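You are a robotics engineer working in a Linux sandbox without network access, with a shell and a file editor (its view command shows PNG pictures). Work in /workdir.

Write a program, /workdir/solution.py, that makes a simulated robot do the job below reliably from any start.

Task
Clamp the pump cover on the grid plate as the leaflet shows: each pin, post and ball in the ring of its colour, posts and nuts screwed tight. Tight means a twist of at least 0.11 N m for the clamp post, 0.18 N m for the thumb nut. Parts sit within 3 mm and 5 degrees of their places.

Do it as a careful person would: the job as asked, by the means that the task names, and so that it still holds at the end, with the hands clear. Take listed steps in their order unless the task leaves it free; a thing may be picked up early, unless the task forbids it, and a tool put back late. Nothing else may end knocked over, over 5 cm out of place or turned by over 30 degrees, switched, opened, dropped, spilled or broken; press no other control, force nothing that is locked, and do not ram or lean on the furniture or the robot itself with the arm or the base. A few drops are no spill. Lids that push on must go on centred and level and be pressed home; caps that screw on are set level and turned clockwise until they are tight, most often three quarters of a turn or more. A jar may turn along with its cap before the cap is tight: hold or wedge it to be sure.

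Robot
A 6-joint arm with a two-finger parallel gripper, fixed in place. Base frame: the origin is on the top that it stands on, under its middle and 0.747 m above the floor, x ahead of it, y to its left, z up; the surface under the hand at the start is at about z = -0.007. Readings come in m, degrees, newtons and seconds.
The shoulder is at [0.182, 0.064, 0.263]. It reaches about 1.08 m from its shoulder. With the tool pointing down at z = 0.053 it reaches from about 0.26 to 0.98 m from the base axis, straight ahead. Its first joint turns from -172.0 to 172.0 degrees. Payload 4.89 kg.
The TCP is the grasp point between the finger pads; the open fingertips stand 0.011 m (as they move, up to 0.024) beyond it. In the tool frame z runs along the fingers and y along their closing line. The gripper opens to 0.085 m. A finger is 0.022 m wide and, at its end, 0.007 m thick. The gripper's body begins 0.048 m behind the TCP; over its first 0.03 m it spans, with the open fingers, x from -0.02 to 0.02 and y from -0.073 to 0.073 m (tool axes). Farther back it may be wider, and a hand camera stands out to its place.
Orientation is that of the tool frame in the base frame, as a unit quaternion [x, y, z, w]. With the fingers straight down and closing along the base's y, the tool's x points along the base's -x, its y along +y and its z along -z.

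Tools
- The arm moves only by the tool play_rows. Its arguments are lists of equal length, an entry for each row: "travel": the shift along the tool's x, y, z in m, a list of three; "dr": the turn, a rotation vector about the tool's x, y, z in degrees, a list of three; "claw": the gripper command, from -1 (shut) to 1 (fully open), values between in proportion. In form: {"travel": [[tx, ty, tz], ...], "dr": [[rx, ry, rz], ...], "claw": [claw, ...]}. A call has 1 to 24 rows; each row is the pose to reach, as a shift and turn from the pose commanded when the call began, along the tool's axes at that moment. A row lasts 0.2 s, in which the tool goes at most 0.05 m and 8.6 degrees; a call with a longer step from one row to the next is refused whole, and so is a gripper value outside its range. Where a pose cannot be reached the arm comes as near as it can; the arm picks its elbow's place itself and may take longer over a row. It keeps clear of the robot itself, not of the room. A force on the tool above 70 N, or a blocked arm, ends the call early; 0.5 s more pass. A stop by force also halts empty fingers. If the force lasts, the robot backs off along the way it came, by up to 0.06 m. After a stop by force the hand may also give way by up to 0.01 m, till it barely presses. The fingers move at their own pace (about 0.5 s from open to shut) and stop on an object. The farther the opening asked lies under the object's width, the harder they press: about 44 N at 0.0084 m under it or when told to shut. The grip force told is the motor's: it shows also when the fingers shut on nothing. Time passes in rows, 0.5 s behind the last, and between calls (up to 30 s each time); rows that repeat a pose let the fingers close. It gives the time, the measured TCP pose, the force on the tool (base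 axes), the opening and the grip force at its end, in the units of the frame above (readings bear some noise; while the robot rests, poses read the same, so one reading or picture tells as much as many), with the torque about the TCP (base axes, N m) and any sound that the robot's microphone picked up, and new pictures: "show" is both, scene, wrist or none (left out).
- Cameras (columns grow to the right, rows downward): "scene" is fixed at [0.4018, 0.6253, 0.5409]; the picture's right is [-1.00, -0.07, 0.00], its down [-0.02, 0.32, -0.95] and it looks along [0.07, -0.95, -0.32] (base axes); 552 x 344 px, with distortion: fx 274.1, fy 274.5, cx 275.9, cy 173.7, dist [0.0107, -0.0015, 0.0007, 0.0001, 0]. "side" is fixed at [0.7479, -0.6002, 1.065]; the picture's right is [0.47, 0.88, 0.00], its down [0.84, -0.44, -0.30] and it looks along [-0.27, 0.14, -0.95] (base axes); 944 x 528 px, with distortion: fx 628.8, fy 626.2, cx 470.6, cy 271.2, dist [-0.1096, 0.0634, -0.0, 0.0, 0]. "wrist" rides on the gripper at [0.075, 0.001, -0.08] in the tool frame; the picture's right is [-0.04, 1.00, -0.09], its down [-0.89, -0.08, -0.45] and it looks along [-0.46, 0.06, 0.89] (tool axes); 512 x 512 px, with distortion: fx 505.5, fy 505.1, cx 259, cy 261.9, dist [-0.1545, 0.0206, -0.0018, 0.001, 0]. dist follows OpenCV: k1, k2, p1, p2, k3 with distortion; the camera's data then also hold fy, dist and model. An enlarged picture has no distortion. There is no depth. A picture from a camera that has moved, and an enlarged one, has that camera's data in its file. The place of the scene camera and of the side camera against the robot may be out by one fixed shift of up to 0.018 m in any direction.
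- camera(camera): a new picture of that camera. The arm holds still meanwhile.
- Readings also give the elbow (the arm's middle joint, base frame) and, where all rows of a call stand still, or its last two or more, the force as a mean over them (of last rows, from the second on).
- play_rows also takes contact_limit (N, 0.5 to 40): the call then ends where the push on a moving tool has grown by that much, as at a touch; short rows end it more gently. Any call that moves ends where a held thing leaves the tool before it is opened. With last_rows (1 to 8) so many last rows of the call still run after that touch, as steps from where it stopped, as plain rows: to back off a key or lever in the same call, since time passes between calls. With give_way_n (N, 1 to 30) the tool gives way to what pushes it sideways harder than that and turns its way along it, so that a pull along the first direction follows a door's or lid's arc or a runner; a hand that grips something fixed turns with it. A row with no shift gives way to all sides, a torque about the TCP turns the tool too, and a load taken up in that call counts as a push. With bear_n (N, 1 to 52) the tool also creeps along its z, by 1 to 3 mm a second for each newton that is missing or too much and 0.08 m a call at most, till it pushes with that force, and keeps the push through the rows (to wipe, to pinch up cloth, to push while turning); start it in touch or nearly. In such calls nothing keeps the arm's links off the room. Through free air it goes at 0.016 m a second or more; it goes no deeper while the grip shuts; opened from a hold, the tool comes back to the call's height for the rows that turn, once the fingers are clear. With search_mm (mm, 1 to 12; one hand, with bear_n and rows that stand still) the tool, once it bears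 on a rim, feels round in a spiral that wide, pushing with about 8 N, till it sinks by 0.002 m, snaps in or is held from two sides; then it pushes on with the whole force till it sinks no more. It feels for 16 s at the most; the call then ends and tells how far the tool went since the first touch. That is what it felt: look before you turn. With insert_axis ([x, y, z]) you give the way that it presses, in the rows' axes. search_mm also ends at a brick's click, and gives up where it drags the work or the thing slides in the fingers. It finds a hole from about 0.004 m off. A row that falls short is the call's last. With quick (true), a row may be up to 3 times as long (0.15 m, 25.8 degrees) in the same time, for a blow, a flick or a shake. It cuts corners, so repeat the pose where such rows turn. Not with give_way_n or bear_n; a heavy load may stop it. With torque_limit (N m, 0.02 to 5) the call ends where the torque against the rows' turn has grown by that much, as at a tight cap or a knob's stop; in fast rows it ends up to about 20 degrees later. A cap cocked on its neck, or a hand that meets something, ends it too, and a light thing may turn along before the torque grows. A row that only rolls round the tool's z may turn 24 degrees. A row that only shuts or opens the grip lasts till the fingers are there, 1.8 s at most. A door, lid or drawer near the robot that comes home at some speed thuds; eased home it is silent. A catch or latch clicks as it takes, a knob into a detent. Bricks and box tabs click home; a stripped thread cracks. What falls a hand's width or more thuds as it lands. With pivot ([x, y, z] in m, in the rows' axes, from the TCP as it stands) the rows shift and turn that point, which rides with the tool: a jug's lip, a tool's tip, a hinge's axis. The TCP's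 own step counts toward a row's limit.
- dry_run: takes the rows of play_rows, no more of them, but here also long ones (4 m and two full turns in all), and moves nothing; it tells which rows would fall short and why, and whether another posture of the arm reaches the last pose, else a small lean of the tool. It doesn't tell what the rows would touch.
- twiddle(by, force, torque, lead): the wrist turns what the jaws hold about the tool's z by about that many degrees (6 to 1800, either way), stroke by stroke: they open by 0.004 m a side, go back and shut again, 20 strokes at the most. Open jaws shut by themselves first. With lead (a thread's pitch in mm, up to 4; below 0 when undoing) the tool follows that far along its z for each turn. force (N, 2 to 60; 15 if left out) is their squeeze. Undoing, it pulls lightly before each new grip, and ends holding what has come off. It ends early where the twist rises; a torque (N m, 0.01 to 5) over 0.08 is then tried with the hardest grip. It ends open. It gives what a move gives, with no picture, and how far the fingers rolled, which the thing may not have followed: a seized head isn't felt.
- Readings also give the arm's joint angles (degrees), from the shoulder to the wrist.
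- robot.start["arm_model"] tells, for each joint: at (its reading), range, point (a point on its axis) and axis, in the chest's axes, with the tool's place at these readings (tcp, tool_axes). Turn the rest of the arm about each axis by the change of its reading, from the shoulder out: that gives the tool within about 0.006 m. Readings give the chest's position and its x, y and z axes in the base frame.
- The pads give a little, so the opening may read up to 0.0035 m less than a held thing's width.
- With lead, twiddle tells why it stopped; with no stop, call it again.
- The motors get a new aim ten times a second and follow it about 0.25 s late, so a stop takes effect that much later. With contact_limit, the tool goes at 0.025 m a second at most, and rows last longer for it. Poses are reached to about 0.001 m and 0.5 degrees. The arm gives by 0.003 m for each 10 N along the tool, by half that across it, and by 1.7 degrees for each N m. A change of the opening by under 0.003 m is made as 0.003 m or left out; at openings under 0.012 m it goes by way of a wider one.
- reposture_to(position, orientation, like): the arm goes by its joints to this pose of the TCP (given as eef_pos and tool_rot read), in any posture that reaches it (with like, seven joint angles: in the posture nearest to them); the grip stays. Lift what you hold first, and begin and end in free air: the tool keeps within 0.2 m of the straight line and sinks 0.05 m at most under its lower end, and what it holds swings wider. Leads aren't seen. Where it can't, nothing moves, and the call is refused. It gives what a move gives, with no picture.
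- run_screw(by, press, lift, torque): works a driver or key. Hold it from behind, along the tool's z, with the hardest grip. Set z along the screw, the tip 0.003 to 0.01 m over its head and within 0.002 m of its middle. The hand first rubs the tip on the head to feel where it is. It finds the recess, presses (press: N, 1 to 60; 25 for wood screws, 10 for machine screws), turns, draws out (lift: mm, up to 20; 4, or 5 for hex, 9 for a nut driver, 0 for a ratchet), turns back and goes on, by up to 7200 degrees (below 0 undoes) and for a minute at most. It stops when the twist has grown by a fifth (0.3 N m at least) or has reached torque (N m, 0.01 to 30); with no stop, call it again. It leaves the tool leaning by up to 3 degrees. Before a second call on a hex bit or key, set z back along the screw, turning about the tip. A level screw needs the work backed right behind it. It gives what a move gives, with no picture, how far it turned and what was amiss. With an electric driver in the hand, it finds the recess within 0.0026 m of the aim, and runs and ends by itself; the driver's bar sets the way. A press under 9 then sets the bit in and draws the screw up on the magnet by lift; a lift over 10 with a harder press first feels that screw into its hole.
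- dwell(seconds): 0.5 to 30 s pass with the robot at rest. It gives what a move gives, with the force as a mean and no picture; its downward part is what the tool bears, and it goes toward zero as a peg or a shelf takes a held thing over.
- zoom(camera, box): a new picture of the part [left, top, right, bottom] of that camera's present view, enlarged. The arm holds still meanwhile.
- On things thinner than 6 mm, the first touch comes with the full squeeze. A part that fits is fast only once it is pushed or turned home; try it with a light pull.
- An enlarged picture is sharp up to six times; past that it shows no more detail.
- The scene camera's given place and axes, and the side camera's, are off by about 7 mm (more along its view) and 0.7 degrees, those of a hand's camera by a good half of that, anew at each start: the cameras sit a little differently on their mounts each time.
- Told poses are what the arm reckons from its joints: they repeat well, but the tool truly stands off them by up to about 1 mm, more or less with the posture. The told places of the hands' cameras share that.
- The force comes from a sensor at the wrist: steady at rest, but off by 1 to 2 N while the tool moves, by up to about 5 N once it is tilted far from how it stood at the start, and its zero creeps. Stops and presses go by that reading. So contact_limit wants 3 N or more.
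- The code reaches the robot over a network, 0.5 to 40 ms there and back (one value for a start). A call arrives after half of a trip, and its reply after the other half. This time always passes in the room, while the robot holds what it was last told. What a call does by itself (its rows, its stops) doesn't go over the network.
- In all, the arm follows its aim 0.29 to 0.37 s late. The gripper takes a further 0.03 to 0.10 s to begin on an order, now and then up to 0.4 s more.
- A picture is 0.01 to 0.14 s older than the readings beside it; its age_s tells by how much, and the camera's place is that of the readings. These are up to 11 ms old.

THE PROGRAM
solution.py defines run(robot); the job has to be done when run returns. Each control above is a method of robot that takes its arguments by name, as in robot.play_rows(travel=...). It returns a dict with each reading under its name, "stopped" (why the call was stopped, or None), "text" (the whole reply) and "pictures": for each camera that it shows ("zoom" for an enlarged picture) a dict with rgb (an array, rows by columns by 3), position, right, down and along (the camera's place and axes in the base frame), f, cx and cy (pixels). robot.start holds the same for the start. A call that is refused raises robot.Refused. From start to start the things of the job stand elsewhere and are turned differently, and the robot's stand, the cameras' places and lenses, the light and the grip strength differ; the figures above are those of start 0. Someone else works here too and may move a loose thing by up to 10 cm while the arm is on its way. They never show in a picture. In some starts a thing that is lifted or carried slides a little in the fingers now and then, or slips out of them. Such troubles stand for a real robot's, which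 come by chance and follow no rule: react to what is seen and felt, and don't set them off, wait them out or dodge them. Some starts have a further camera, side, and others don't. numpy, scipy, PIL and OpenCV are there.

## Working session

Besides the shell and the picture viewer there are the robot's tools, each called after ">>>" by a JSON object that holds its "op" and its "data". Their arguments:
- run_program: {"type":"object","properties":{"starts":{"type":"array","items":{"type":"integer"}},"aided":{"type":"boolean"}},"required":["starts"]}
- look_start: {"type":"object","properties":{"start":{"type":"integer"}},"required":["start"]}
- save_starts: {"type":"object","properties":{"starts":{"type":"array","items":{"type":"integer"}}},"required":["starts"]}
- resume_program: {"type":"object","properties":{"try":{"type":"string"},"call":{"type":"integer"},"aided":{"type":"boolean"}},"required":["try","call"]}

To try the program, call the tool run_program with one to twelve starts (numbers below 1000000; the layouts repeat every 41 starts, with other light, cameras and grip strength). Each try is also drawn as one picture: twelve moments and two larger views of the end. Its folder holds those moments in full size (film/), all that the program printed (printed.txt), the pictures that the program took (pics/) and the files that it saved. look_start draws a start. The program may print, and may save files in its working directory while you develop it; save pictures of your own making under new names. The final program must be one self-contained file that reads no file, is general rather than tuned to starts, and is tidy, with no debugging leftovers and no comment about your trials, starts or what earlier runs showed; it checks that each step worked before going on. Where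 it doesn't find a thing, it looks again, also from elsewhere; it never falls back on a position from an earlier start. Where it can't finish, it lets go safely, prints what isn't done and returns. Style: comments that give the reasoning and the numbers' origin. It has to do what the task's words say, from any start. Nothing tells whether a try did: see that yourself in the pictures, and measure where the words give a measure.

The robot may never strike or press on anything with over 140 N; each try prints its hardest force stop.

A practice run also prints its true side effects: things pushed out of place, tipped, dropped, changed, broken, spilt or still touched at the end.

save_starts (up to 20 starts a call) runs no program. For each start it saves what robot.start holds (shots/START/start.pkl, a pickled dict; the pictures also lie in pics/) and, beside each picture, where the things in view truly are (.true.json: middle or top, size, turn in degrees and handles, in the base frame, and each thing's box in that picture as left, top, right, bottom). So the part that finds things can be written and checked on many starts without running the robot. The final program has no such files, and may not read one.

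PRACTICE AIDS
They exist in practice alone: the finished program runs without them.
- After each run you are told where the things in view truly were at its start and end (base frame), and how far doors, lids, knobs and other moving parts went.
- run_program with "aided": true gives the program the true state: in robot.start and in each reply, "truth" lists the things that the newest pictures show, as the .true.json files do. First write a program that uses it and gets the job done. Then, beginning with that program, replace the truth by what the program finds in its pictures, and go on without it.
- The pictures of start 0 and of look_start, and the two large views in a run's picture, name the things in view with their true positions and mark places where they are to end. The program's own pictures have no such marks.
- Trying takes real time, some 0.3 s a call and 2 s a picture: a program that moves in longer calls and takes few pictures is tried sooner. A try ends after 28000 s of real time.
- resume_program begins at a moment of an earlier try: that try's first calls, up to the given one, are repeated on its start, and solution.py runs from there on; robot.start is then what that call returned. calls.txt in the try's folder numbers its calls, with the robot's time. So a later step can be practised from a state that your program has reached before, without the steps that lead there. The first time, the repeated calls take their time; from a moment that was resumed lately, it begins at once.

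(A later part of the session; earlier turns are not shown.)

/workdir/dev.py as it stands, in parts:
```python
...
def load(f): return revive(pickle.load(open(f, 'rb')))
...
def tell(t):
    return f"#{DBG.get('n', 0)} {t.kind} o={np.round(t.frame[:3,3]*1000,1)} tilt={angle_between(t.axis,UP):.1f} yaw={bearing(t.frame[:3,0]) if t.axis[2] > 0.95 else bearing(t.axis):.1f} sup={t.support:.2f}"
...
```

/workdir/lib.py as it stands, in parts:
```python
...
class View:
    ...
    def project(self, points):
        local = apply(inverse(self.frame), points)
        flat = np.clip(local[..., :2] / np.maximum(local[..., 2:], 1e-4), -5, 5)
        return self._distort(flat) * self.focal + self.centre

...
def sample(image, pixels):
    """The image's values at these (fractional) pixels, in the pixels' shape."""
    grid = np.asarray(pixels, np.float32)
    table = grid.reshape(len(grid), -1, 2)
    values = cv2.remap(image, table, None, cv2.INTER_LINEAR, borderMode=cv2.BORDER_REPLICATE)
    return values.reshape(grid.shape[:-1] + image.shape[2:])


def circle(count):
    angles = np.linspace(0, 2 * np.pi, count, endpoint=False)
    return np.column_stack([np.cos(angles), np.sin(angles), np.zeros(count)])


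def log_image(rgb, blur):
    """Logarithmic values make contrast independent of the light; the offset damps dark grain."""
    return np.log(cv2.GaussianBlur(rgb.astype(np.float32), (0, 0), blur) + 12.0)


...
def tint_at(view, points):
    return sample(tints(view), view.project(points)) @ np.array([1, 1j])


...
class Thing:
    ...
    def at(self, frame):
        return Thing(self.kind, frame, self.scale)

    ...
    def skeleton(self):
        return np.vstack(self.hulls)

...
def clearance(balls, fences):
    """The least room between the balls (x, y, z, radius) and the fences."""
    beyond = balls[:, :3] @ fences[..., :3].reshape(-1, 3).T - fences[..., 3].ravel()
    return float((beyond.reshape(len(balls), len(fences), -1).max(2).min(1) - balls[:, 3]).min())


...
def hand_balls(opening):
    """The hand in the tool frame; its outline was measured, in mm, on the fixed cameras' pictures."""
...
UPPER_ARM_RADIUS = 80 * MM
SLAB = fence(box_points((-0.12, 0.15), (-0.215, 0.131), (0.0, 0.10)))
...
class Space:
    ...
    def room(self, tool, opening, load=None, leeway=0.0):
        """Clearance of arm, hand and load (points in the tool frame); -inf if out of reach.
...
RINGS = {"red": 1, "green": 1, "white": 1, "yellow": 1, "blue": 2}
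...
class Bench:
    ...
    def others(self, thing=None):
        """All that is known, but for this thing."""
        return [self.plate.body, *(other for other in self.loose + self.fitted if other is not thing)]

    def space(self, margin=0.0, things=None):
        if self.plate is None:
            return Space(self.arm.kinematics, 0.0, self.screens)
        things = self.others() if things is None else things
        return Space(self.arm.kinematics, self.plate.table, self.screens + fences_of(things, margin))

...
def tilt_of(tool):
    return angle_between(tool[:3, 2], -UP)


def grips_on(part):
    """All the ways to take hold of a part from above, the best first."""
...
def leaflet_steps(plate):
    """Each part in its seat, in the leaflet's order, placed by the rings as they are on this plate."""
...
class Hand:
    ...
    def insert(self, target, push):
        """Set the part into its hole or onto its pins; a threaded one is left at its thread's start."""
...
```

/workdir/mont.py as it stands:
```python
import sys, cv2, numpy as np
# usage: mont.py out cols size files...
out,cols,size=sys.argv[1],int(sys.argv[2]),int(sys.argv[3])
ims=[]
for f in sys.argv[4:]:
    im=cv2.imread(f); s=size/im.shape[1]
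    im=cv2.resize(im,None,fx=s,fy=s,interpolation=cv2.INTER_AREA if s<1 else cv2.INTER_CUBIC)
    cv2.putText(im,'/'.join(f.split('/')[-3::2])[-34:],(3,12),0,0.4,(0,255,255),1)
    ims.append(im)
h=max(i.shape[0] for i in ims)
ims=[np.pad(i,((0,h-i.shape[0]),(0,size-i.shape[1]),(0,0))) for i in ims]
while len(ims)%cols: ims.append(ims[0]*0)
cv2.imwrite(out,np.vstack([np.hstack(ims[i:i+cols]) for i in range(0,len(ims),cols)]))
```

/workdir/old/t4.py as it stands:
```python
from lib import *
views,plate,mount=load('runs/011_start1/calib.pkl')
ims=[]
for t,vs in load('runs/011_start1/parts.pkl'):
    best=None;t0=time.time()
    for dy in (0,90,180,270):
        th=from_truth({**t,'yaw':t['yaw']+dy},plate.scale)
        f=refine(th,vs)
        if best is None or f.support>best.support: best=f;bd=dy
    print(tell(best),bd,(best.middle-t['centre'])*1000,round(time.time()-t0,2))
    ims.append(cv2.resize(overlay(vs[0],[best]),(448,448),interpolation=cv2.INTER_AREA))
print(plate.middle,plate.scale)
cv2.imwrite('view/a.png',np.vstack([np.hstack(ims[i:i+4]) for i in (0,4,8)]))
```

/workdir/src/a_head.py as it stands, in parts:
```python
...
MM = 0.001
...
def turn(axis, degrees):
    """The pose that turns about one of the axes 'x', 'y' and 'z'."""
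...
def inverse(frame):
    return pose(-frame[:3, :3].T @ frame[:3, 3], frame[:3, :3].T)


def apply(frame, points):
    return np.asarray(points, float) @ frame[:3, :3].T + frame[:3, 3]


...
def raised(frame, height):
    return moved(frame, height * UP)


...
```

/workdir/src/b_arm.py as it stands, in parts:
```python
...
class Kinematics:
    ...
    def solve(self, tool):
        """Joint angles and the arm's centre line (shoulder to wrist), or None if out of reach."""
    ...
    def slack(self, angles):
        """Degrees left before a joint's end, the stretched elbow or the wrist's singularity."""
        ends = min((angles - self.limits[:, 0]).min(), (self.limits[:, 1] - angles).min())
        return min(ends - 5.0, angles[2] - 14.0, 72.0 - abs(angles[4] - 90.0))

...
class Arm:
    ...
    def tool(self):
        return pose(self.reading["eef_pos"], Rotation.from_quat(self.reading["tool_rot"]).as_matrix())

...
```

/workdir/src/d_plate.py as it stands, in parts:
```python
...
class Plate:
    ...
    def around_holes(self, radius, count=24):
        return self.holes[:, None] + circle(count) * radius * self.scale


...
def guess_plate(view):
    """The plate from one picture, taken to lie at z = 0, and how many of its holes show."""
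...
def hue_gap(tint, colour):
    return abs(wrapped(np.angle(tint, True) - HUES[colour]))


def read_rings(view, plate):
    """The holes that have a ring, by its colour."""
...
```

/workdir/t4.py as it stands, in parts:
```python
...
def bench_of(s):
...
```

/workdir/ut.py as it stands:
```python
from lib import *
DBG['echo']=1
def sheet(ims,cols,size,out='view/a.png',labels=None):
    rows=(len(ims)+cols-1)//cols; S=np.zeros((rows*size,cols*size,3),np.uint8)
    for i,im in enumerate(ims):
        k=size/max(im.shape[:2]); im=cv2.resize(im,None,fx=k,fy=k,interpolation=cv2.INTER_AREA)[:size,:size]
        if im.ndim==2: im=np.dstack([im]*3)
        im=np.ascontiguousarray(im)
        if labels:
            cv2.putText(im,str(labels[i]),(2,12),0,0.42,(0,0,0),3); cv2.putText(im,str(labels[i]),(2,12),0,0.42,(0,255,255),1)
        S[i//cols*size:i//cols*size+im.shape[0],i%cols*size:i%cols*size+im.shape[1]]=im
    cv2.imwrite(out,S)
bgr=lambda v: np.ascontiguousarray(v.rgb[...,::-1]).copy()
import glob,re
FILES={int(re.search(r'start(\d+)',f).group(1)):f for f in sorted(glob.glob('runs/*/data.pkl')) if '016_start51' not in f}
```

```bash
cd /workdir && cat src/k_job.py t4.py
```

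```text
# ------------------------------------------------------------------- the job

# Thread pitch in mm, and the twist to ask for: two thirds over the task's 0.11 and 0.18 N m,
# as the wrist's sensor is off by some hundredths.
Thread = collections.namedtuple("Thread", "pitch torque")
THREADS = {"red post": Thread(1.5, 0.2), "green post": Thread(1.5, 0.2), "nut": Thread(1.25, 0.3)}
# How high above its seat, in mm, each part first meets its hole, pin or stud.
LEAD_IN = {"red post": 8, "green post": 8, "ball": 11, "rest pin": 11, "locating pin": 11,
           "cover": 10, "clamp arm": 18, "nut": 8}
PUSH_FITS = ("ball", "rest pin", "locating pin")
GIVE = 0.3 * MM  # how far the arm yields to each newton along the tool


def leaflet_steps(plate):
    """Each part in its seat, in the leaflet's order, placed by the rings as they are on this plate."""
    def seat(kind, point, height=0, yaw=0.0):
        return Thing(kind, pose(point + height * MM * plate.scale * UP) @ turn("z", yaw), plate.scale)

    rings = {colour: plate.holes[holes] for colour, holes in plate.rings.items()}
    (red,), (green,), (white,), (yellow,) = (rings[colour] for colour in ("red", "green", "white", "yellow"))
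    middle, along = rings["blue"].mean(0), rings["blue"][1] - rings["blue"][0]
    along *= np.sign(np.cross(along, yellow - middle)[2])  # the cover's wide side lies on the rest pin
    return [seat("green post", green), seat("red post", red),
            seat("ball", white), seat("rest pin", yellow), *(seat("locating pin", hole) for hole in rings["blue"]),
            seat("cover", middle, 22, bearing(along)),
            *(seat("clamp arm", post, 34, bearing(middle - post)) for post in (green, red)),
            *(seat("nut", post, 44) for post in (green, red))]


def misfit(part, seat):
    """How far a part is from its seat: sideways, upward, and turned (degrees)."""
    offset = part.point() - seat.point()
    twist = 0.0 if part.kind in ROUND else abs(wrapped(bearing(part.frame[:3, 0]) - bearing(seat.frame[:3, 0])))
    return length(offset[:2]), offset[2], max(twist, angle_between(part.axis, UP))


class Hand:
    """Takes hold of parts, carries them and lets them go."""

    def __init__(self, bench):
        self.bench, self.arm = bench, bench.arm
        self.load = None  # the part held, posed in the tool frame
        self.width = self.gap = 0.0
        self.tare = np.zeros(3)

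    def holds(self):
        """The pads give, so a held part reads up to 3.5 mm narrower than it is."""
        return -4 * MM < self.arm.opening - self.width < 2.5 * MM

    def check_hold(self):
        if not self.holds():
            kind, self.load = self.load.kind, None
            raise Astray(f"the {kind} is not in the fingers")

    def hover_over(self, part, tool, gap):
        """Bring the open fingers above a part, and see where exactly it is from there."""
        arm = self.arm
        arm.gap = self.gap = gap
        tips = apply(tool, hand_balls(round(gap, 3))[:, :3])[:, 2].min()
        if not self.bench.travel(raised(tool, max(part.skeleton[:, 2].max() - tips, 15 * MM) + 4 * MM)):
            raise Setback(f"no way to the {part.kind}")
        view = arm.close_up(part.surroundings(8 * MM))
        seen = refine(part, [view], 3 * MM, (3 * MM, 3 * MM, 1e-6, 1e-5, 1e-5, 0.1), others=self.bench.others(part))
        snap('hover', [view], [seen]); dbg(' hover', tell(seen), (seen.middle - part.middle) * 1000)  #DEV
        if seen.support < PRESENT:
            raise Astray(f"the {part.kind} is no longer where it was")
        return seen

    def lower_onto(self, tool):
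        """Go down to a grip in two stages; the second makes up for what the first one missed."""
        arm = self.arm
        arm.move(raised(tool, arm.tool[2, 3] - tool[2, 3] - 2 * MM))
        if arm.move(raised(tool, 4 * MM), 4 * MM, contact_limit=5):
            arm.move(tool, 1.5 * MM, contact_limit=5)
        dbg(' lowered', (arm.tool - tool)[:3, 3] * 1000)  #DEV
        if length((arm.tool - tool)[:3, 3]) > 2.5 * MM:
            raise Setback("the fingers met something on their way down")

    def pick(self, part, transfer):
        arm, grip = self.arm, transfer.grip
        self.bench.failed_grips.append(grip.tool)  # until it has held
        seen = self.hover_over(part, grip.tool, transfer.gap)
        if part.kind in ROUND and abs(part.axis[2]) > 0.99:  # it has no turn to follow
            seen = part.at(moved(part.frame, seen.point() - part.point()))
        self.lower_onto(seen.frame @ inverse(part.frame) @ grip.tool)
        arm.set_gap(SHUT)
        self.bench.loose.remove(part)
        # The jaws centre the part and square it up; along the pads it stays where it lay.
        planned = inverse(grip.tool) @ part.frame
        offset = apply(inverse(arm.tool), seen.middle) - part.at(planned).middle
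        self.load, self.width = part.at(moved(planned, offset * (1, 0, 1))), grip.width
        dbg(' gripped', arm.opening, grip.width, arm.reading['grasp_force'])  #DEV
        self.check_hold()
        self.bench.failed_grips.pop()

    def carry(self, target, height):
        goal = raised(target.frame, height) @ inverse(self.load.frame)
        arrived = self.bench.travel(goal, self.load.skeleton[::3])
        self.check_hold()
        if not arrived:
            raise Setback(f"no way for the {target.kind}")
        self.tare = self.arm.force

    def look_at_load(self):
        """See how the part sits in the fingers: between the pads it can slide and swivel."""
        arm, load = self.arm, self.load
        view = arm.close_up(apply(arm.tool, load.surroundings(10 * MM)))
        part = load.at(view.tool @ load.frame)
        sight, closing = unit(part.middle - view.eye), view.tool[:3, 1]
        axes = np.column_stack([np.cross(closing, sight), closing, sight])
        # One picture tells the distance poorly, so that is left as known unless the part has slid.
        fit = refine(part, [view], 1.5 * MM, (2 * MM, 0.3 * MM, 0.2 * MM, 0.003, 0.02, 0.003), axes)
        if fit.support < LIKELY or length(fit.middle - part.middle) > 1.2 * MM:
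            pads = view.tool @ shift(z=finger_reach(self.width) - 8 * MM)
            slid = [part.at(pads @ shift(x * MM, 0, z * MM) @ turn("y", swivel) @ inverse(pads) @ part.frame)
                    for x in range(-6, 7, 2) for z in range(-4, 11, 2) for swivel in range(-24, 25, 6)]
            slid.sort(key=lambda guess: -support(guess, [view], within=1.0 * MM))
            fits = [refine(guess, [view], 2 * MM, (3 * MM, 0.3 * MM, 3 * MM, 0.003, 0.15, 0.003), axes)
                    for guess in [fit] + slid[:5]]
            dbg(' slid?', fit.support, [f.support for f in fits])  #DEV
            fit = max(fits, key=lambda other: other.support)
        self.load = load.at(inverse(view.tool) @ fit.frame)
        snap('hand', [view], [fit]); dbg(' in hand', (self.load.middle - load.middle) * 1000, rotation_vector(self.load.frame[:3, :3] @ load.frame[:3, :3].T), fit.support)  #DEV
        if fit.support < PRESENT:
            raise Setback(f"the {load.kind} has shifted too far in the fingers")

    def height_over(self, target):
        return (self.arm.tool @ self.load.frame)[2, 3] - target.frame[2, 3]

    def bring_down(self, target, lead_in):
        """Carry the part over the target and lower it until it touches something."""
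        arm = self.arm
        self.carry(target, lead_in + 15 * MM)
        self.look_at_load()
        tool = target.frame @ inverse(self.load.frame)
        if self.bench.space().room(tool, self.width, leeway=1) < -MM:
            raise Setback(f"as the {target.kind} now sits in the fingers, they have no room")
        for height in (6 * MM, 2.5 * MM):
            arm.move(raised(tool, lead_in + height), 4 * MM, rest=1)
        dbg(' over', (arm.tool - tool)[:3, 3] * 1000)  #DEV
        arm.move(raised(arm.tool, -self.height_over(target) - 4 * MM), 1 * MM, contact_limit=4)
        dbg(' touched', (arm.tool - tool)[:3, 3] * 1000)  #DEV
        self.check_hold()

    def ease(self):
        """Take the push off, so that the hand doesn't spring forward when it opens."""
        self.arm.stand()
        along_tool = (self.arm.force - self.tare) @ self.arm.tool[:3, :3]
        if length(along_tool) > 5:
            self.arm.move(self.arm.tool @ pose(0.8 * GIVE * along_tool * (0.5, 0.5, 1)), 2 * MM, rest=2)
        dbg(' eased', along_tool, self.arm.force - self.tare)  #DEV

    def insert(self, target, push):
        """Set the part into its hole or onto its pins; a threaded one is left at its thread's start."""
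        arm, lead_in = self.arm, LEAD_IN[target.kind] * MM * target.scale
        self.bring_down(target, lead_in)
        if self.height_over(target) > 2 * MM:
            arm.stand(8, bear_n=8, search_mm=3, insert_axis=(-arm.tool[2, :3]).tolist())
            dbg(' searched', ((arm.tool @ self.load.frame) - target.frame)[:3, 3] * 1000)  #DEV
        if target.kind not in THREADS:
            if self.height_over(target) > lead_in - 2 * MM:
                raise Setback(f"the {target.kind} did not find its seat")
            if target.kind in PUSH_FITS or self.height_over(target) > 2 * MM:
                depth = max(self.height_over(target), 0) + push * GIVE
                arm.move(raised(arm.tool, -depth), 1 * MM, contact_limit=push)
                dbg(' pressed', ((arm.tool @ self.load.frame) - target.frame)[:3, 3] * 1000)  #DEV
        self.ease()

    def let_go(self):
        self.load = None
        self.arm.set_gap(max(self.gap, self.arm.opening + 4 * MM))
        self.withdraw()

    def withdraw(self):
        self.arm.move(raised(self.arm.tool, 55 * MM), 12 * MM)

    def park(self, target):
        self.bring_down(target, 0.0)
        self.ease()
        self.let_go()
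        self.bench.loose.append(target)

    def free(self):
        """After a setback: lay down what is still held, and get clear of the table."""
        if self.load is not None and self.holds():
            self.withdraw()
            places = parking_places(self.bench, self.load.at(self.arm.tool @ self.load.frame))
            space = self.bench.space(2 * MM)
            for target, _ in sorted(places, key=lambda place: place[1]):
                if space.room(raised(target.frame @ inverse(self.load.frame), 2 * MM), self.gap) > 0:
                    with contextlib.suppress(Setback):
                        self.carry(target, 25 * MM)
                        self.arm.move(raised(self.arm.tool, -30 * MM), 1.5 * MM, contact_limit=4)
                    break
        self.let_go()


class Fitter:
    """Works through the leaflet's steps, checking each before the next."""

    ATTEMPTS = 7

    def __init__(self, robot):
        self.arm = Arm(robot)
        self.bench = Bench(self.arm)
        self.hand = Hand(self.bench)

    def move_aside(self, part, cares=(ROOMY, SNUG, TIGHT)):
        """Lay a part down where it has room, the right way up if that can be; tells if it could."""
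        places = parking_places(self.bench, part)
        for care in cares:
            transfer = plan_transfer(self.bench, part, places, care, makeshift=True)
            if transfer:
                dbg('aside', tell(part), '->', tell(transfer.target), care, tilt_of(transfer.grip.tool))  #DEV
                self.hand.pick(part, transfer)
                self.hand.park(transfer.target)
                return True
        return False

    def screwing_grips(self, seat):
        """Grips from straight above, all the way round."""
        return [grip for grip in grips_on(seat) if grip.cost < 0.1]

    def make_room(self, seat, part):
        """Move loose parts off the seat, and out of the circle that the fingers sweep in screwing."""
        bench = self.bench
        sweep = self.screwing_grips(seat) if seat.kind in THREADS else []
        for other in [thing for thing in bench.loose if thing is not part and thing.kind != "holder"]:
            space = bench.space(5 * MM, [other])
            if (clearance(as_balls(seat.skeleton), np.array(fences_of([other]))) < 3 * MM
                    or any(-np.inf < space.room(grip.tool, grip.width + 12 * MM) < 2 * MM for grip in sweep)):
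                if not self.move_aside(bench.measure(other)):
                    raise Setback(f"the {other.kind} is in the way and cannot be gripped")

    def fetch(self, seat):
        """Pick up a part for this seat, if need be by way of a better place; returns its target."""
        bench = self.bench
        spins = range(0, 360, 15) if seat.kind in ROUND else [0]
        targets = [(seat.at(seat.frame @ turn("z", spin)), 0) for spin in spins]
        for _ in range(4):
            parts = [thing for thing in bench.loose if thing.kind == seat.kind]
            if not parts:
                raise Astray(f"no {seat.kind} was found")
            part = min(parts, key=lambda thing: length(thing.middle - seat.middle))
            self.make_room(seat, part)
            part = bench.measure(part)
            for cares in ((ROOMY, SNUG), (TIGHT,)):
                transfers = (plan_transfer(bench, part, targets, care, makeshift=False) for care in cares)
                transfer = next(filter(None, transfers), None)
                if transfer:
                    dbg('fetch', tell(part), 'gap', transfer.gap - transfer.grip.width, 'tilt', tilt_of(transfer.grip.tool), 'cost', transfer.grip.cost)  #DEV
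                    self.hand.pick(part, transfer)
                    return transfer.target
                if self.move_aside(part, cares):
                    break
            else:
                neighbours = [other for other in bench.loose if other is not part and other.kind != "holder"
                              and other.distance(part.skeleton).min() < 0.05]
                if not any(self.move_aside(bench.measure(other)) for other in neighbours):
                    break
        raise Setback(f"the {seat.kind} cannot be gripped where it lies")

    def inspect(self, seat):
        """The part on this seat's axis, at whatever height it has got to."""
        bench = self.bench
        heights = np.linspace(0, LEAD_IN[seat.kind] * MM * seat.scale, 4)
        views = bench.close_ups(seat.surroundings(14 * MM))
        for height in heights:
            part = refine(seat.at(raised(seat.frame, height)), views, others=bench.others(seat))
            if part.support > SURE:
                break
        snap('seat', views, [part], bench.others(seat)); dbg('inspect', tell(part), (part.point() - seat.point()) * 1000, misfit(part.trued(), seat)[2])  #DEV
        if part.support < LIKELY:
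            raise Astray(f"the {seat.kind} is not on its seat")
        return part.trued()

    def screw(self, seat, height):
        """Run a post or nut down from this height above its seat, and tighten it."""
        arm, hand, thread = self.arm, self.hand, THREADS[seat.kind]
        part = seat.at(raised(seat.frame, height))
        grip = min(self.screwing_grips(part), key=lambda grip: abs(arm.kinematics.solve(grip.tool)[0][5]))
        seen = hand.hover_over(part, grip.tool, grip.width + 10 * MM)
        hand.lower_onto(moved(grip.tool, seen.point() - part.point()))
        lead = thread.pitch * seat.scale
        left = 360 * (height / (lead * MM) + 2)  # two turns spare, for the thread to catch
        while left > 30:
            reply = arm.twiddle(min(left, 1080), thread.torque, lead)
            left -= max(reply.get("fingers rolled", 0), 150)
            if reply["stopped"]:
                break
        hand.let_go()
        return "torque asked" in (reply["stopped"] or "")

    def fit(self, seat, attempt):
        target = self.fetch(seat)
        self.hand.insert(target, push=min(20 + 10 * attempt, 40))
        height = self.hand.height_over(seat)
        self.hand.let_go()
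        self.bench.fitted.append(seat)
        try:
            for _ in range(3):
                tight = seat.kind not in THREADS or self.screw(seat, height)
                aside, height, turned = misfit(self.inspect(seat), seat)
                if aside > 1.8 * MM or turned > 2.5:
                    break
                if tight and height < 1.5 * MM:
                    return
                if seat.kind not in THREADS:
                    break
            raise Astray(f"the {seat.kind} does not sit right")
        except Setback:
            self.bench.fitted.remove(seat)
            raise

    def work(self):
        arm, bench = self.arm, self.bench
        arm.move(raised(arm.tool, max(0.0, HIGH - arm.tool[2, 3])))
        bench.set_up()
        bench.take_stock()
        for seat in leaflet_steps(bench.plate):
            for attempt in range(self.ATTEMPTS):
                dbg(f"=== {seat.kind} attempt {attempt} at {arm.reading['time_s']:.0f}s, real {time.time() - T0:.0f}s")  #DEV
                try:
                    self.fit(seat, attempt)
                    break
                except Setback as trouble:
                    print(f"Setback with the {seat.kind}: {trouble}.")
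                    dbg('SETBACK', trouble)  #DEV
                    self.hand.free()
                    if isinstance(trouble, Astray):
                        bench.take_stock()
            else:
                raise Setback(f"the {seat.kind} could not be fitted")


def run(robot):
    fitter = Fitter(robot)
    try:
        fitter.work()
        print("The cover is clamped.")
    except Setback as trouble:
        print(f"Not finished: {trouble}.")
"""offline grasp planning on truth layouts"""
from ut import *
import sys
class FakeArm: pass
def bench_of(s):
    D=load(FILES[s]); pl=D['plate']; pl.rings=read_rings(D['scan'][-1],pl)
    a=FakeArm(); a.kinematics=Kinematics(pickle.load(open('shots/0/start.pkl','rb')))
    b=Bench(a); b.plate=pl; b.screens.append(leaflet_fence(D['leaf'],pl,1))
    try: T=pickle.load(open(f'/tmp/T{s}.pkl','rb'))
    except Exception:
        T=[]
        for t,vs in D['close']:
            th=from_truth(t,pl.scale)
            if th.kind=='holder': f=th.at(pose(th.point())@turn('z',t['yaw'])).resting(th.middle,pl.table)
            else: f=identify([k for k in COLOURS if k[-4:]==th.kind[-4:] and (k==th.kind or 'post' in k)],vs,np.append(th.middle[:2],pl.middle[2]),pl,[pl.body]).trued()
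            if abs(f.skeleton[:,2].min()-pl.table)<0.003: f=f.resting(f.middle,pl.table)
            T.append((f.kind,f.frame))
        pickle.dump(T,open(f'/tmp/T{s}.pkl','wb'))
    b.loose=[Thing(k,f,pl.scale) for k,f in T]; b.ground=list(pl.body.hulls[0])+[t.middle for t in b.loose]
    b.measure=lambda p:p
    return b
class FakeHand:
    def __init__(s,b): s.b=b; s.log=[]
    def pick(s,part,tr):
        s.b.loose.remove(part); t2=tr.target.frame@inverse(part.frame)@tr.grip.tool
        load=part.at(inverse(tr.grip.tool)@part.frame).skeleton[::3]
        r=s.b.space().route(tr.grip.tool,raised(t2,0.03),tr.grip.width,load)
        s.log.append(f"{part.kind[:5]}:{tilt_of(tr.grip.tool):.0f}/{tilt_of(t2):.0f} g{(tr.gap-tr.grip.width)*1000:.0f} c{tr.grip.cost:.0f} h{max(p[2,3] for p in r)*1000 if r else -1:.0f}")
    def park(s,t): s.b.loose.append(t); s.log.append('PARK')
def job(s):
    b=bench_of(s); F=object.__new__(Fitter); F.bench=b; F.hand=FakeHand(b); t0=time.time()
    for seat in leaflet_steps(b.plate):
        try: F.fetch(seat)
        except Setback as e: F.hand.log.append('FAIL '+str(e))
        b.fitted.append(seat)
    return f'{s} {time.time()-t0:.0f}s '+' | '.join(l for l in F.hand.log if not re.search(r':0/0 g12 c\d h(\d\d|1[0-2]\d)$',l))
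if __name__=='__main__':
    from multiprocessing import Pool
    for l in Pool(2).imap(job,list(map(int,sys.argv[1:])) or list(FILES)): print(l)
```

View /workdir/start0/pics/000_side.png

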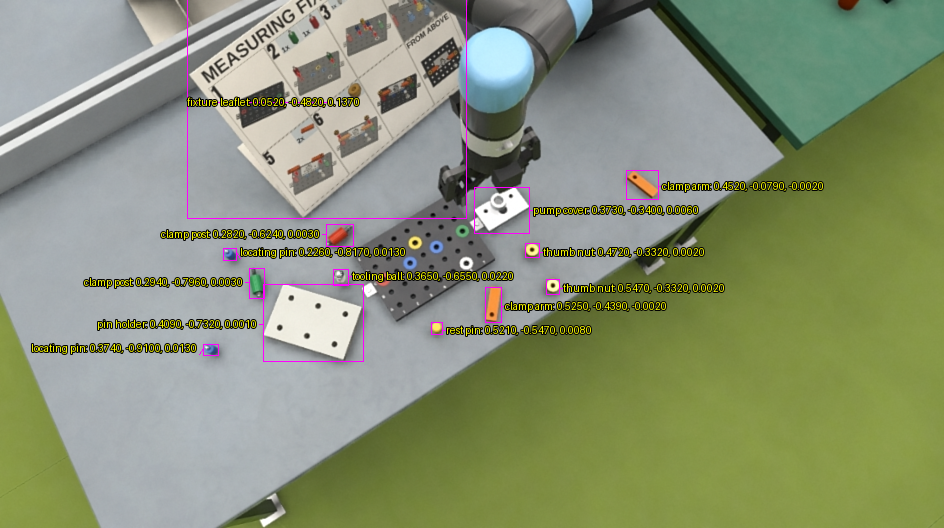

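```bash
cd /workdir && export OMP_NUM_THREADS=1 OPENBLAS_NUM_THREADS=1 && cat >> ut.py <<'EOF'
def topview(b,extra=(),k=900,span=None):
    """map of a bench: x up, y left"""
    pl=b.plate; im=np.full((620,1100,3),235,np.uint8)
    def P(p):
        q=apply(inverse(pl.frame),p); return np.column_stack([550+q[:,0]*k,330-q[:,1]*k]).round().astype(np.int32)
    col={'red post':(0,0,220),'green post':(0,160,0),'locating pin':(220,60,0),'rest pin':(0,210,230),'ball':(120,120,120),'nut':(30,140,170),'clamp arm':(0,120,255),'cover':(170,170,170),'plate':(60,60,60),'holder':(255,255,255)}
    x,y=np.meshgrid((np.arange(1100)-550)/k,(330-np.arange(620))/k); G=apply(pl.frame,np.dstack([x,y,0*x]))
    for f in b.screens: im[(G@f[:,:3].T-f[:,3]).max(-1)<0]=(200,200,170)
    for t in b.others():
        for h in t.hulls: cv2.fillConvexPoly(im,cv2.convexHull(P(h)),col[t.kind]); cv2.polylines(im,[cv2.convexHull(P(h))],True,(0,0,0))
    cv2.circle(im,tuple(P(np.zeros((1,3)))[0].tolist()),8,(255,0,255),-1)
    for e in extra:
        for p in P(e): cv2.circle(im,tuple(p.tolist()),1,(255,0,255),-1)
    return im
EOF
cat > /tmp/a.py <<'EOF'
import sys; sys.path.insert(0,'/workdir')
from t4 import *
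ims=[topview(bench_of(s)) for s in (41,43,13,44)]
cv2.imwrite('view/a.png',cv2.resize(np.vstack([np.hstack(ims[:2]),np.hstack(ims[2:])]),None,fx=.7,fy=.7,interpolation=cv2.INTER_AREA))
EOF
python3 /tmp/a.py
```

```text
(no output)
```

View /workdir/view/a.png

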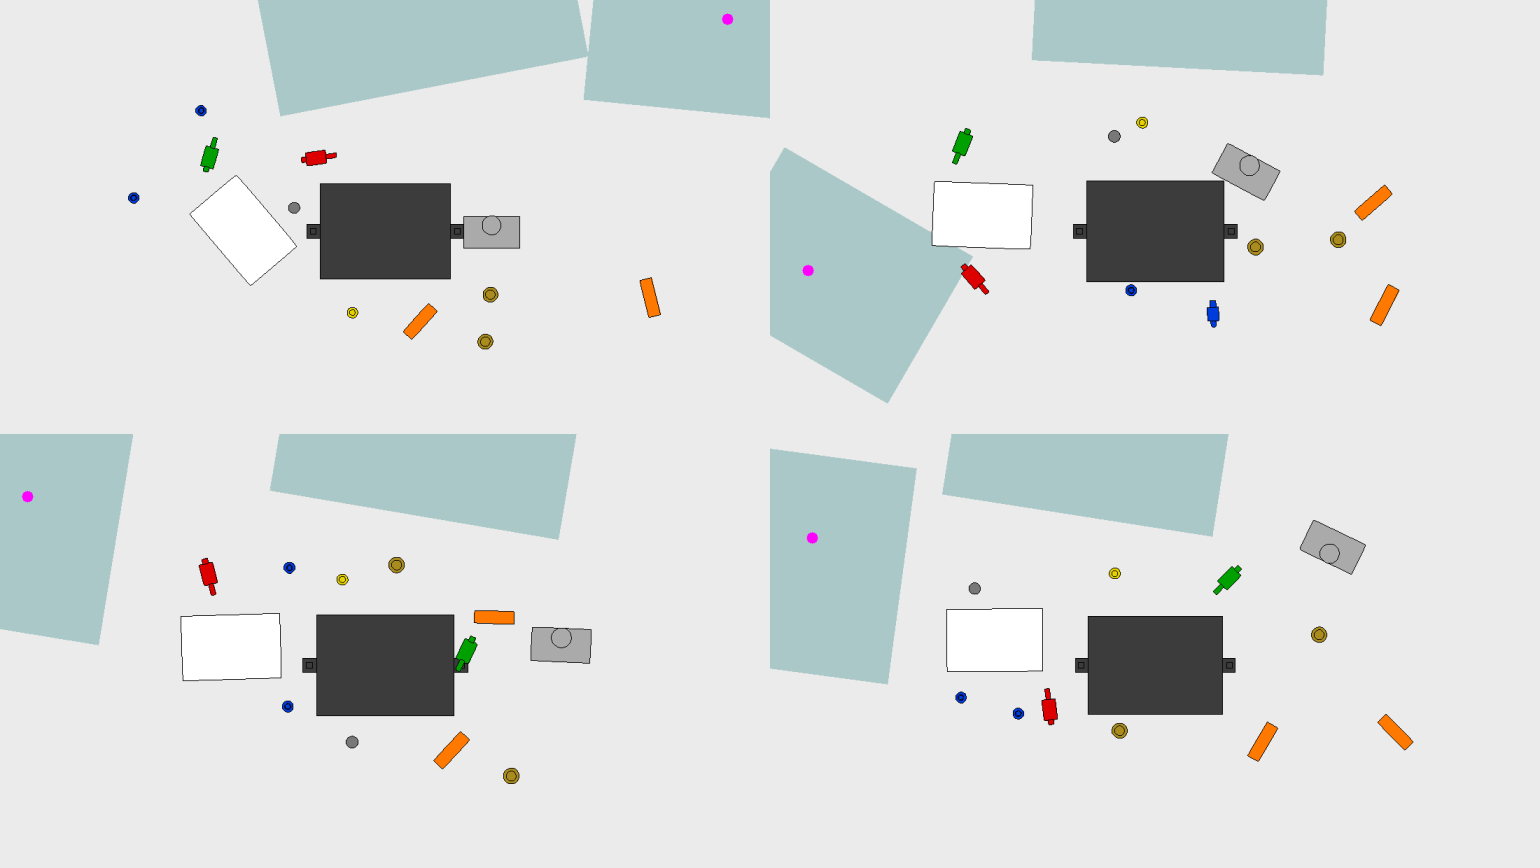

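```bash
cd /workdir && export OMP_NUM_THREADS=1 OPENBLAS_NUM_THREADS=1 && cat > /tmp/a.py <<'EOF'
import sys; sys.path.insert(0,'/workdir')
from t4 import *
b=bench_of(41)
part=[t for t in b.loose if t.kind=='green post'][0]
seat=leaflet_steps(b.plate)[0]
print(tell(part),tell(seat),b.plate.scale)
targets=[seat.at(seat.frame@turn('z',s)) for s in range(0,360,30)]
here=b.space(1.5*MM); there=b.space(1.5*MM,[*b.others(part),seat])
for g in grips_on(part):
    if g.cost>45: break
    tools=[t.frame@inverse(part.frame)@g.tool for t in targets]
    if tilt_of(tools[0])>63: continue
    print(f'{g.cost:.0f} tilt {tilt_of(g.tool):.0f}/{tilt_of(tools[0]):.0f} cam{g.tool[2,0]:.1f} here {here.room(g.tool,g.width+8*MM)*1000:.1f}',np.round([there.room(t,g.width+8*MM)*1000 for t in tools],1))
EOF
python3 /tmp/a.py
```

```text
#0 green post o=[ 314.8 -799.4    3.2] tilt=90.0 yaw=169.8 sup=0.00 #0 green post o=[ 380.5 -424.6    6.1] tilt=0.0 yaw=0.0 sup=0.00 0.9257632415548012
15 tilt 30/60 cam0.5 here -105.6 [-48.6 -41.4 -22.3  -inf  -inf -10.8 -19.9 -10.8 -10.8 -17.5 -67.6 -49.3]
15 tilt 30/60 cam-0.5 here -105.6 [-48.6 -41.4  -0.5   2.5   2.5   2.5   2.5   2.5   2.5   2.5  -inf -49.3]
22 tilt 30/60 cam0.5 here -104.5 [-49.4 -42.8 -21.4  -inf  -inf -10.8 -19.9 -10.8 -10.8 -16.  -69.8 -51.2]
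22 tilt 30/60 cam-0.5 here -104.5 [-49.4 -42.8  -1.7   2.5   2.5   2.5   2.5   2.5   2.5   2.5  -inf -51.2]
23 tilt 45/45 cam0.7 here -159.0 [ -6.9   2.5   2.5   2.5  -inf   2.5   2.5   2.5   2.5   2.5 -23.5   1. ]
23 tilt 45/45 cam-0.7 here -159.0 [-6.9  2.5  2.5  2.5  2.5  2.5  2.5  2.5  2.5  2.5 -inf  1. ]
26 tilt 30/60 cam0.5 here -103.8 [-49.9 -43.8 -20.8  -inf  -inf -10.8 -19.9 -10.8 -10.8 -14.9 -70.6 -52.7]
26 tilt 30/60 cam-0.5 here -103.8 [-49.9 -43.8  -2.6   2.5   2.5   2.5   2.5   2.5   2.5   2.5  -inf -52.7]
30 tilt 60/30 cam0.9 here -193.4 [ 2.5  2.5  2.5  2.5 -inf  2.5  2.5  2.5  2.5  2.5  2.5  2.5]
30 tilt 60/30 cam-0.9 here -193.4 [ 2.5  2.5  2.5  2.5  2.5  2.5  2.5  2.5  2.5  2.5 -inf  2.5]
32 tilt 30/60 cam0.5 here -102.7 [-50.7 -45.1 -20.   -inf  -inf -10.8 -19.9 -10.8 -10.8 -13.5 -71.5 -54.8]
32 tilt 30/60 cam-0.5 here -102.7 [-50.7 -45.1  -3.7   2.5   2.5   2.5   2.5   2.5   2.5   2.5  -inf -54.8]
33 tilt 45/45 cam0.7 here -157.2 [ -8.5   2.5   2.5   2.5  -inf   2.5   2.5   2.5   2.5   2.5 -26.1   0.1]
33 tilt 45/45 cam-0.7 here -157.2 [-8.5  2.5  2.5  2.5  2.5  2.5  2.5  2.5  2.5  2.5 -inf  0.1]
38 tilt 45/45 cam0.7 here -156.4 [ -9.1   1.7   2.5   2.5  -inf   2.5   2.5   2.5   2.5   2.5 -26.4  -0.3]
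38 tilt 45/45 cam-0.7 here -156.4 [-9.1  1.7  2.5  2.5  2.5  2.5  2.5  2.5  2.5  2.5 -inf -0.3]
38 tilt 30/60 cam0.5 here -101.7 [-51.4 -46.5 -19.2  -inf  -inf -10.8 -19.9 -10.8 -10.8 -12.1 -72.5 -57. ]
38 tilt 30/60 cam-0.5 here -101.7 [-51.4 -46.5  -4.8   2.5   2.5   2.5   2.5   2.5   2.5   2.5  -inf -57. ]
42 tilt 60/30 cam0.9 here -193.4 [ 2.5  2.5  2.5  2.5 -inf  2.5  2.5  2.5  2.5  2.5  2.5  2.5]
42 tilt 60/30 cam-0.9 here -193.4 [ 2.5  2.5  2.5  2.5  2.5  2.5  2.5  2.5  2.5  2.5 -inf  2.5]
42 tilt 33/60 cam0.5 here -102.3 [-47.  -26.4 -23.8  -inf  -inf -14.6 -10.8 -28.4 -10.8 -34.1 -66.4 -52.1]
42 tilt 33/60 cam0.5 here -87.0 [-52.1 -47.  -26.4 -23.8  -inf  -inf -14.6 -10.8 -28.4 -10.8 -34.1 -66.4]
42 tilt 33/60 cam-0.5 here -102.3 [-47.  -26.4   2.1   2.1   2.1   2.1   2.1   2.1   2.1  -inf -66.4 -52.1]
42 tilt 33/60 cam-0.5 here -87.0 [-52.1 -47.  -26.4   2.1   2.1   2.1   2.1   2.1   2.1   2.1  -inf -66.4]
44 tilt 45/45 cam0.7 here -155.4 [-10.    0.4   2.5   2.5  -inf   2.5   2.5   2.5   2.5   2.5 -26.4  -0.9]
44 tilt 45/45 cam-0.7 here -155.4 [-10.    0.4   2.5   2.5   2.5   2.5   2.5   2.5   2.5   2.5  -inf  -0.9]
```

```bash
cd /workdir && export OMP_NUM_THREADS=1 OPENBLAS_NUM_THREADS=1 && cat > /tmp/a.py <<'EOF'
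import sys; sys.path.insert(0,'/workdir')
from t4 import *
b=bench_of(43)
part=[t for t in b.loose if t.kind=='red post'][0]
print(tell(part),part.skeleton.min(0),part.skeleton.max(0))
here=b.space(1.5*MM); k=here.kinematics
for g in grips_on(part):
    if g.cost>35: break
    s=k.solve(g.tool)
    hand=hand_balls(round(g.width+8*MM,3)); hand=np.column_stack([apply(g.tool,hand[:,:3]),hand[:,3]])
    line=s[1]
    print(f'{g.cost:.0f} tilt {tilt_of(g.tool):.0f} z{g.tool[:3,2].round(1)} cam{g.tool[2,0]:.1f} here {here.room(g.tool,g.width+8*MM)*1000:.1f} up {here.room(raised(g.tool,.07),g.width+8*MM)*1000:.1f}',s[0].round(), 'slack %.0f'%k.slack(s[0]),'slab %.0f'%(1000*clearance(hand,SLAB[None])),'ua %.0f'%(1000*((cdist(hand[:, :3], np.linspace(line[0], line[1], 12)).min(1) - hand[:, 3]).min()-UPPER_ARM_RADIUS)))
print(k.limits)
EOF
python3 /tmp/a.py; ls shots/2/pics shots/19/pics shots/3/pics; python3 mont.py view/a.png 2 760 shots/2/pics/*scene.png shots/2/pics/*side.png
```

```text
#0 red post o=[ 127.4 -215.6    2.1] tilt=90.0 yaw=-108.4 sup=0.00 [ 0.107  -0.2647 -0.0085] [ 0.1374 -0.2068  0.0126]
0 tilt 0 z[ 0.  0. -1.] cam0.0 here -inf up -inf [-109.   26.  167.  193.   90.   -1.] slack -8 slab -21 ua 70
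0 tilt 0 z[ 0.  0. -1.] cam-0.0 here -inf up -inf [-109.   26.  167.  193.   90.  179.] slack -9 slab -21 ua 70
3 tilt 0 z[ 0.  0. -1.] cam0.0 here -inf up -inf [-109.   25.  167.  192.   90.   -1.] slack -8 slab -21 ua 70
3 tilt 0 z[ 0.  0. -1.] cam-0.0 here -inf up -inf [-109.   25.  167.  192.   90.  179.] slack -9 slab -21 ua 70
7 tilt 15 z[-0.1 -0.2 -1. ] cam-0.3 here -inf up -inf [-109.   87.  175.  277.   90.   -1.] slack -16 slab -36 ua -73
7 tilt 15 z[-0.1 -0.2 -1. ] cam0.3 here -inf up -inf [-109.   87.  175.  277.   90.  179.] slack -16 slab -36 ua -73
8 tilt 15 z[ 0.1  0.2 -1. ] cam0.3 here -inf up -inf [-109.   17.  156.  158.   90.   -0.] slack 3 slab -1 ua 88
8 tilt 15 z[ 0.1  0.2 -1. ] cam-0.3 here -inf up -inf [-109.   17.  156.  158.   90.  180.] slack -10 slab -2 ua 126
8 tilt 15 z[-0.1 -0.2 -1. ] cam0.3 here -inf up -inf [-109.   87.  175.  277.   90.  179.] slack -16 slab -36 ua -73
8 tilt 15 z[-0.1 -0.2 -1. ] cam-0.3 here -inf up -inf [-109.   87.  175.  277.   90.   -1.] slack -16 slab -36 ua -73
8 tilt 15 z[ 0.1  0.2 -1. ] cam-0.3 here -inf up -inf [-109.   17.  156.  158.   90.  180.] slack -10 slab -2 ua 126
8 tilt 15 z[ 0.1  0.2 -1. ] cam0.3 here -inf up -inf [-109.   17.  156.  158.   90.   -0.] slack 3 slab -1 ua 88
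9 tilt 0 z[ 0.  0. -1.] cam0.0 here -inf up -inf [-109.   24.  167.  191.   90.   -1.] slack -8 slab -21 ua 70
9 tilt 0 z[ 0.  0. -1.] cam-0.0 here -inf up -inf [-109.   24.  167.  191.   90.  179.] slack -9 slab -21 ua 70
12 tilt 15 z[-0.1 -0.2 -1. ] cam0.3 here -inf up -inf [-109.   87.  175.  276.   90.  179.] slack -16 slab -36 ua -74
12 tilt 15 z[-0.1 -0.2 -1. ] cam-0.3 here -inf up -inf [-109.   87.  175.  276.   90.   -1.] slack -16 slab -36 ua -74
12 tilt 15 z[ 0.1  0.2 -1. ] cam-0.3 here -inf up -inf [-109.   17.  156.  158.   90.  180.] slack -10 slab -1 ua 125
12 tilt 15 z[ 0.1  0.2 -1. ] cam0.3 here -inf up -inf [-109.   17.  156.  158.   90.   -0.] slack 3 slab -1 ua 87
15 tilt 30 z[-0.2 -0.5 -0.9] cam-0.5 here -inf up -inf [-110. -230.  169.  -32.   91.   -1.] slack -140 slab -52 ua -121
15 tilt 30 z[-0.2 -0.5 -0.9] cam0.5 here -inf up -inf [-110. -230.  169.  -32.   91.  179.] slack -140 slab -52 ua -121
15 tilt 30 z[ 0.2  0.5 -0.9] cam0.5 here -inf up -inf [-109.   21.  145.  137.   90.   -0.] slack 14 slab 1 ua 113
15 tilt 30 z[ 0.2  0.5 -0.9] cam-0.5 here -inf up -inf [-109.   21.  145.  137.   90.  180.] slack -10 slab 1 ua 155
18 tilt 15 z[-0.1 -0.2 -1. ] cam0.3 here -inf up -inf [-109.   86.  175.  276.   90.  179.] slack -16 slab -36 ua -75
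18 tilt 15 z[-0.1 -0.2 -1. ] cam-0.3 here -inf up -inf [-109.   86.  175.  276.   90.   -1.] slack -16 slab -36 ua -75
18 tilt 15 z[ 0.1  0.2 -1. ] cam-0.3 here -inf up -inf [-109.   16.  156.  157.   90.  180.] slack -10 slab -1 ua 124
18 tilt 15 z[ 0.1  0.2 -1. ] cam0.3 here -inf up -inf [-109.   16.  156.  157.   90.   -0.] slack 3 slab -1 ua 85
22 tilt 30 z[-0.2 -0.5 -0.9] cam-0.5 here -inf up -inf [-110. -230.  169.  -31.   91.   -1.] slack -140 slab -52 ua -118
22 tilt 30 z[-0.2 -0.5 -0.9] cam0.5 here -inf up -inf [-110. -230.  169.  -31.   91.  179.] slack -140 slab -52 ua -118
22 tilt 30 z[ 0.2  0.5 -0.9] cam0.5 here -inf up -inf [-109.   21.  145.  136.   90.   -0.] slack 14 slab 1 ua 112
22 tilt 30 z[ 0.2  0.5 -0.9] cam-0.5 here -inf up -inf [-109.   21.  145.  136.   90.  180.] slack -10 slab 1 ua 154
shots/19/pics:
000_scene.json
000_scene.png
000_scene.true.json
000_side.json
000_side.png
000_side.true.json
000_wrist.json
000_wrist.png
000_wrist.true.json

shots/2/pics:
000_scene.json
000_scene.png
000_scene.true.json
000_side.json
000_side.png
000_side.true.json
000_wrist.json
000_wrist.png
000_wrist.true.json

shots/3/pics:
000_scene.json
000_scene.png
000_scene.true.json
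000_side.json
000_side.png
000_side.true.json
000_wrist.json
000_wrist.png
000_wrist.true.jsonTraceback (most recent call last):
  File "/tmp/a.py", line 11, in <module>
    line=s[1]
         ~^^^
TypeError: 'NoneType' object is not subscriptable
```

View /workdir/view/a.png

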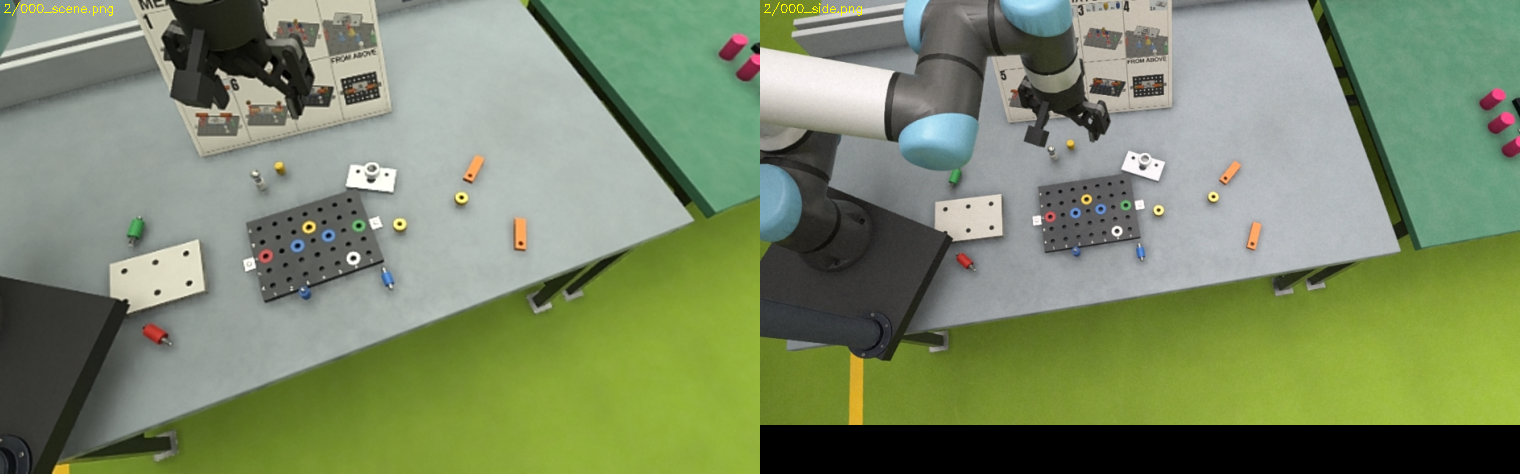

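```bash
cd /workdir && export OMP_NUM_THREADS=1 OPENBLAS_NUM_THREADS=1 && cat > /tmp/a.py <<'EOF'
import sys; sys.path.insert(0,'/workdir')
from ut import *
ims=[]
for s in FILES:
    D=load(FILES[s]); pl=D['plate']; view=D['scan'][-1]
    g,n=guess_plate(view)
    ring, bare = g.around_holes(8.5 * MM), g.around_holes(15 * MM)
    value = log_image(view.rgb.max(2), 1.0)
    br=sample(value, view.project(ring)) - np.median(sample(value, view.project(bare)),axis=1,keepdims=True)
    t=tint_at(view,ring)
    out=[]
    for c in ('red','green','yellow','blue'):
        sc=((abs(t)>0.14)&(hue_gap(t,c)<22)).mean(1); out.append((c,np.sort(sc)[::-1][:3].round(2)))
    sc=((abs(t)<0.14)&(br>0.25)).mean(1); out.append(('w',np.sort(sc)[::-1][:3].round(2), np.median(br[sc.argmax()]).round(2)))
    print(s,n,read_rings(view,g)=={} ,{c:len(h) for c,h in read_rings(view,g).items()}==RINGS,out)
    if s==17: ims.append(bgr(view))
cv2.imwrite('view/a.png',ims[0])
EOF
python3 /tmp/a.py
```

```text
41 35 False True [('red', array([1., 0., 0.])), ('green', array([1., 0., 0.])), ('yellow', array([1., 0., 0.])), ('blue', array([1., 1., 0.])), ('w', array([1., 0., 0.]), np.float32(0.54))]
43 35 False True [('red', array([1., 0., 0.])), ('green', array([0.92, 0.  , 0.  ])), ('yellow', array([1., 0., 0.])), ('blue', array([1., 1., 0.])), ('w', array([0.88, 0.  , 0.  ]), np.float32(0.62))]
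48 35 False True [('red', array([1., 0., 0.])), ('green', array([1., 0., 0.])), ('yellow', array([1., 0., 0.])), ('blue', array([1., 1., 0.])), ('w', array([1., 0., 0.]), np.float32(0.62))]
13 35 False True [('red', array([1., 0., 0.])), ('green', array([1., 0., 0.])), ('yellow', array([1., 0., 0.])), ('blue', array([1., 1., 0.])), ('w', array([0.92, 0.  , 0.  ]), np.float32(0.62))]
17 35 False False [('red', array([1., 0., 0.])), ('green', array([1., 0., 0.])), ('yellow', array([1., 0., 0.])), ('blue', array([0.96, 0.  , 0.  ])), ('w', array([1.  , 0.92, 0.  ]), np.float32(0.37))]
44 35 False True [('red', array([0.88, 0.  , 0.  ])), ('green', array([1., 0., 0.])), ('yellow', array([1., 0., 0.])), ('blue', array([1.  , 0.96, 0.  ])), ('w', array([1., 0., 0.]), np.float32(0.48))]
45 35 False True [('red', array([1., 0., 0.])), ('green', array([0.83, 0.  , 0.  ])), ('yellow', array([1., 0., 0.])), ('blue', array([1., 1., 0.])), ('w', array([0.75, 0.  , 0.  ]), np.float32(0.58))]
46 35 False True [('red', array([1., 0., 0.])), ('green', array([1., 0., 0.])), ('yellow', array([1., 0., 0.])), ('blue', array([1., 1., 0.])), ('w', array([1., 0., 0.]), np.float32(0.54))]
47 35 False True [('red', array([1., 0., 0.])), ('green', array([1., 0., 0.])), ('yellow', array([1., 0., 0.])), ('blue', array([1., 1., 0.])), ('w', array([1., 0., 0.]), np.float32(0.55))]
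50 35 False True [('red', array([1., 0., 0.])), ('green', array([0.92, 0.  , 0.  ])), ('yellow', array([1., 0., 0.])), ('blue', array([1., 1., 0.])), ('w', array([0.83, 0.  , 0.  ]), np.float32(0.52))]
53 35 False True [('red', array([1., 0., 0.])), ('green', array([1., 0., 0.])), ('yellow', array([1., 0., 0.])), ('blue', array([1., 1., 0.])), ('w', array([1., 0., 0.]), np.float32(0.52))]
55 35 False True [('red', array([1., 0., 0.])), ('green', array([1., 0., 0.])), ('yellow', array([1., 0., 0.])), ('blue', array([1., 1., 0.])), ('w', array([1., 0., 0.]), np.float32(0.68))]
56 35 False True [('red', array([1., 0., 0.])), ('green', array([1., 0., 0.])), ('yellow', array([1., 0., 0.])), ('blue', array([1., 1., 0.])), ('w', array([1., 0., 0.]), np.float32(0.63))]
60 35 False True [('red', array([1., 0., 0.])), ('green', array([1., 0., 0.])), ('yellow', array([1., 0., 0.])), ('blue', array([1., 1., 0.])), ('w', array([1., 0., 0.]), np.float32(0.49))]
```

```bash
cd /workdir && python3 -c "
import cv2
a=cv2.imread('view/a.png'); cv2.imwrite('view/a.png',cv2.resize(a[110:340,110:400],None,fx=2.5,fy=2.5,interpolation=cv2.INTER_CUBIC))"
```

```text
(no output)
```

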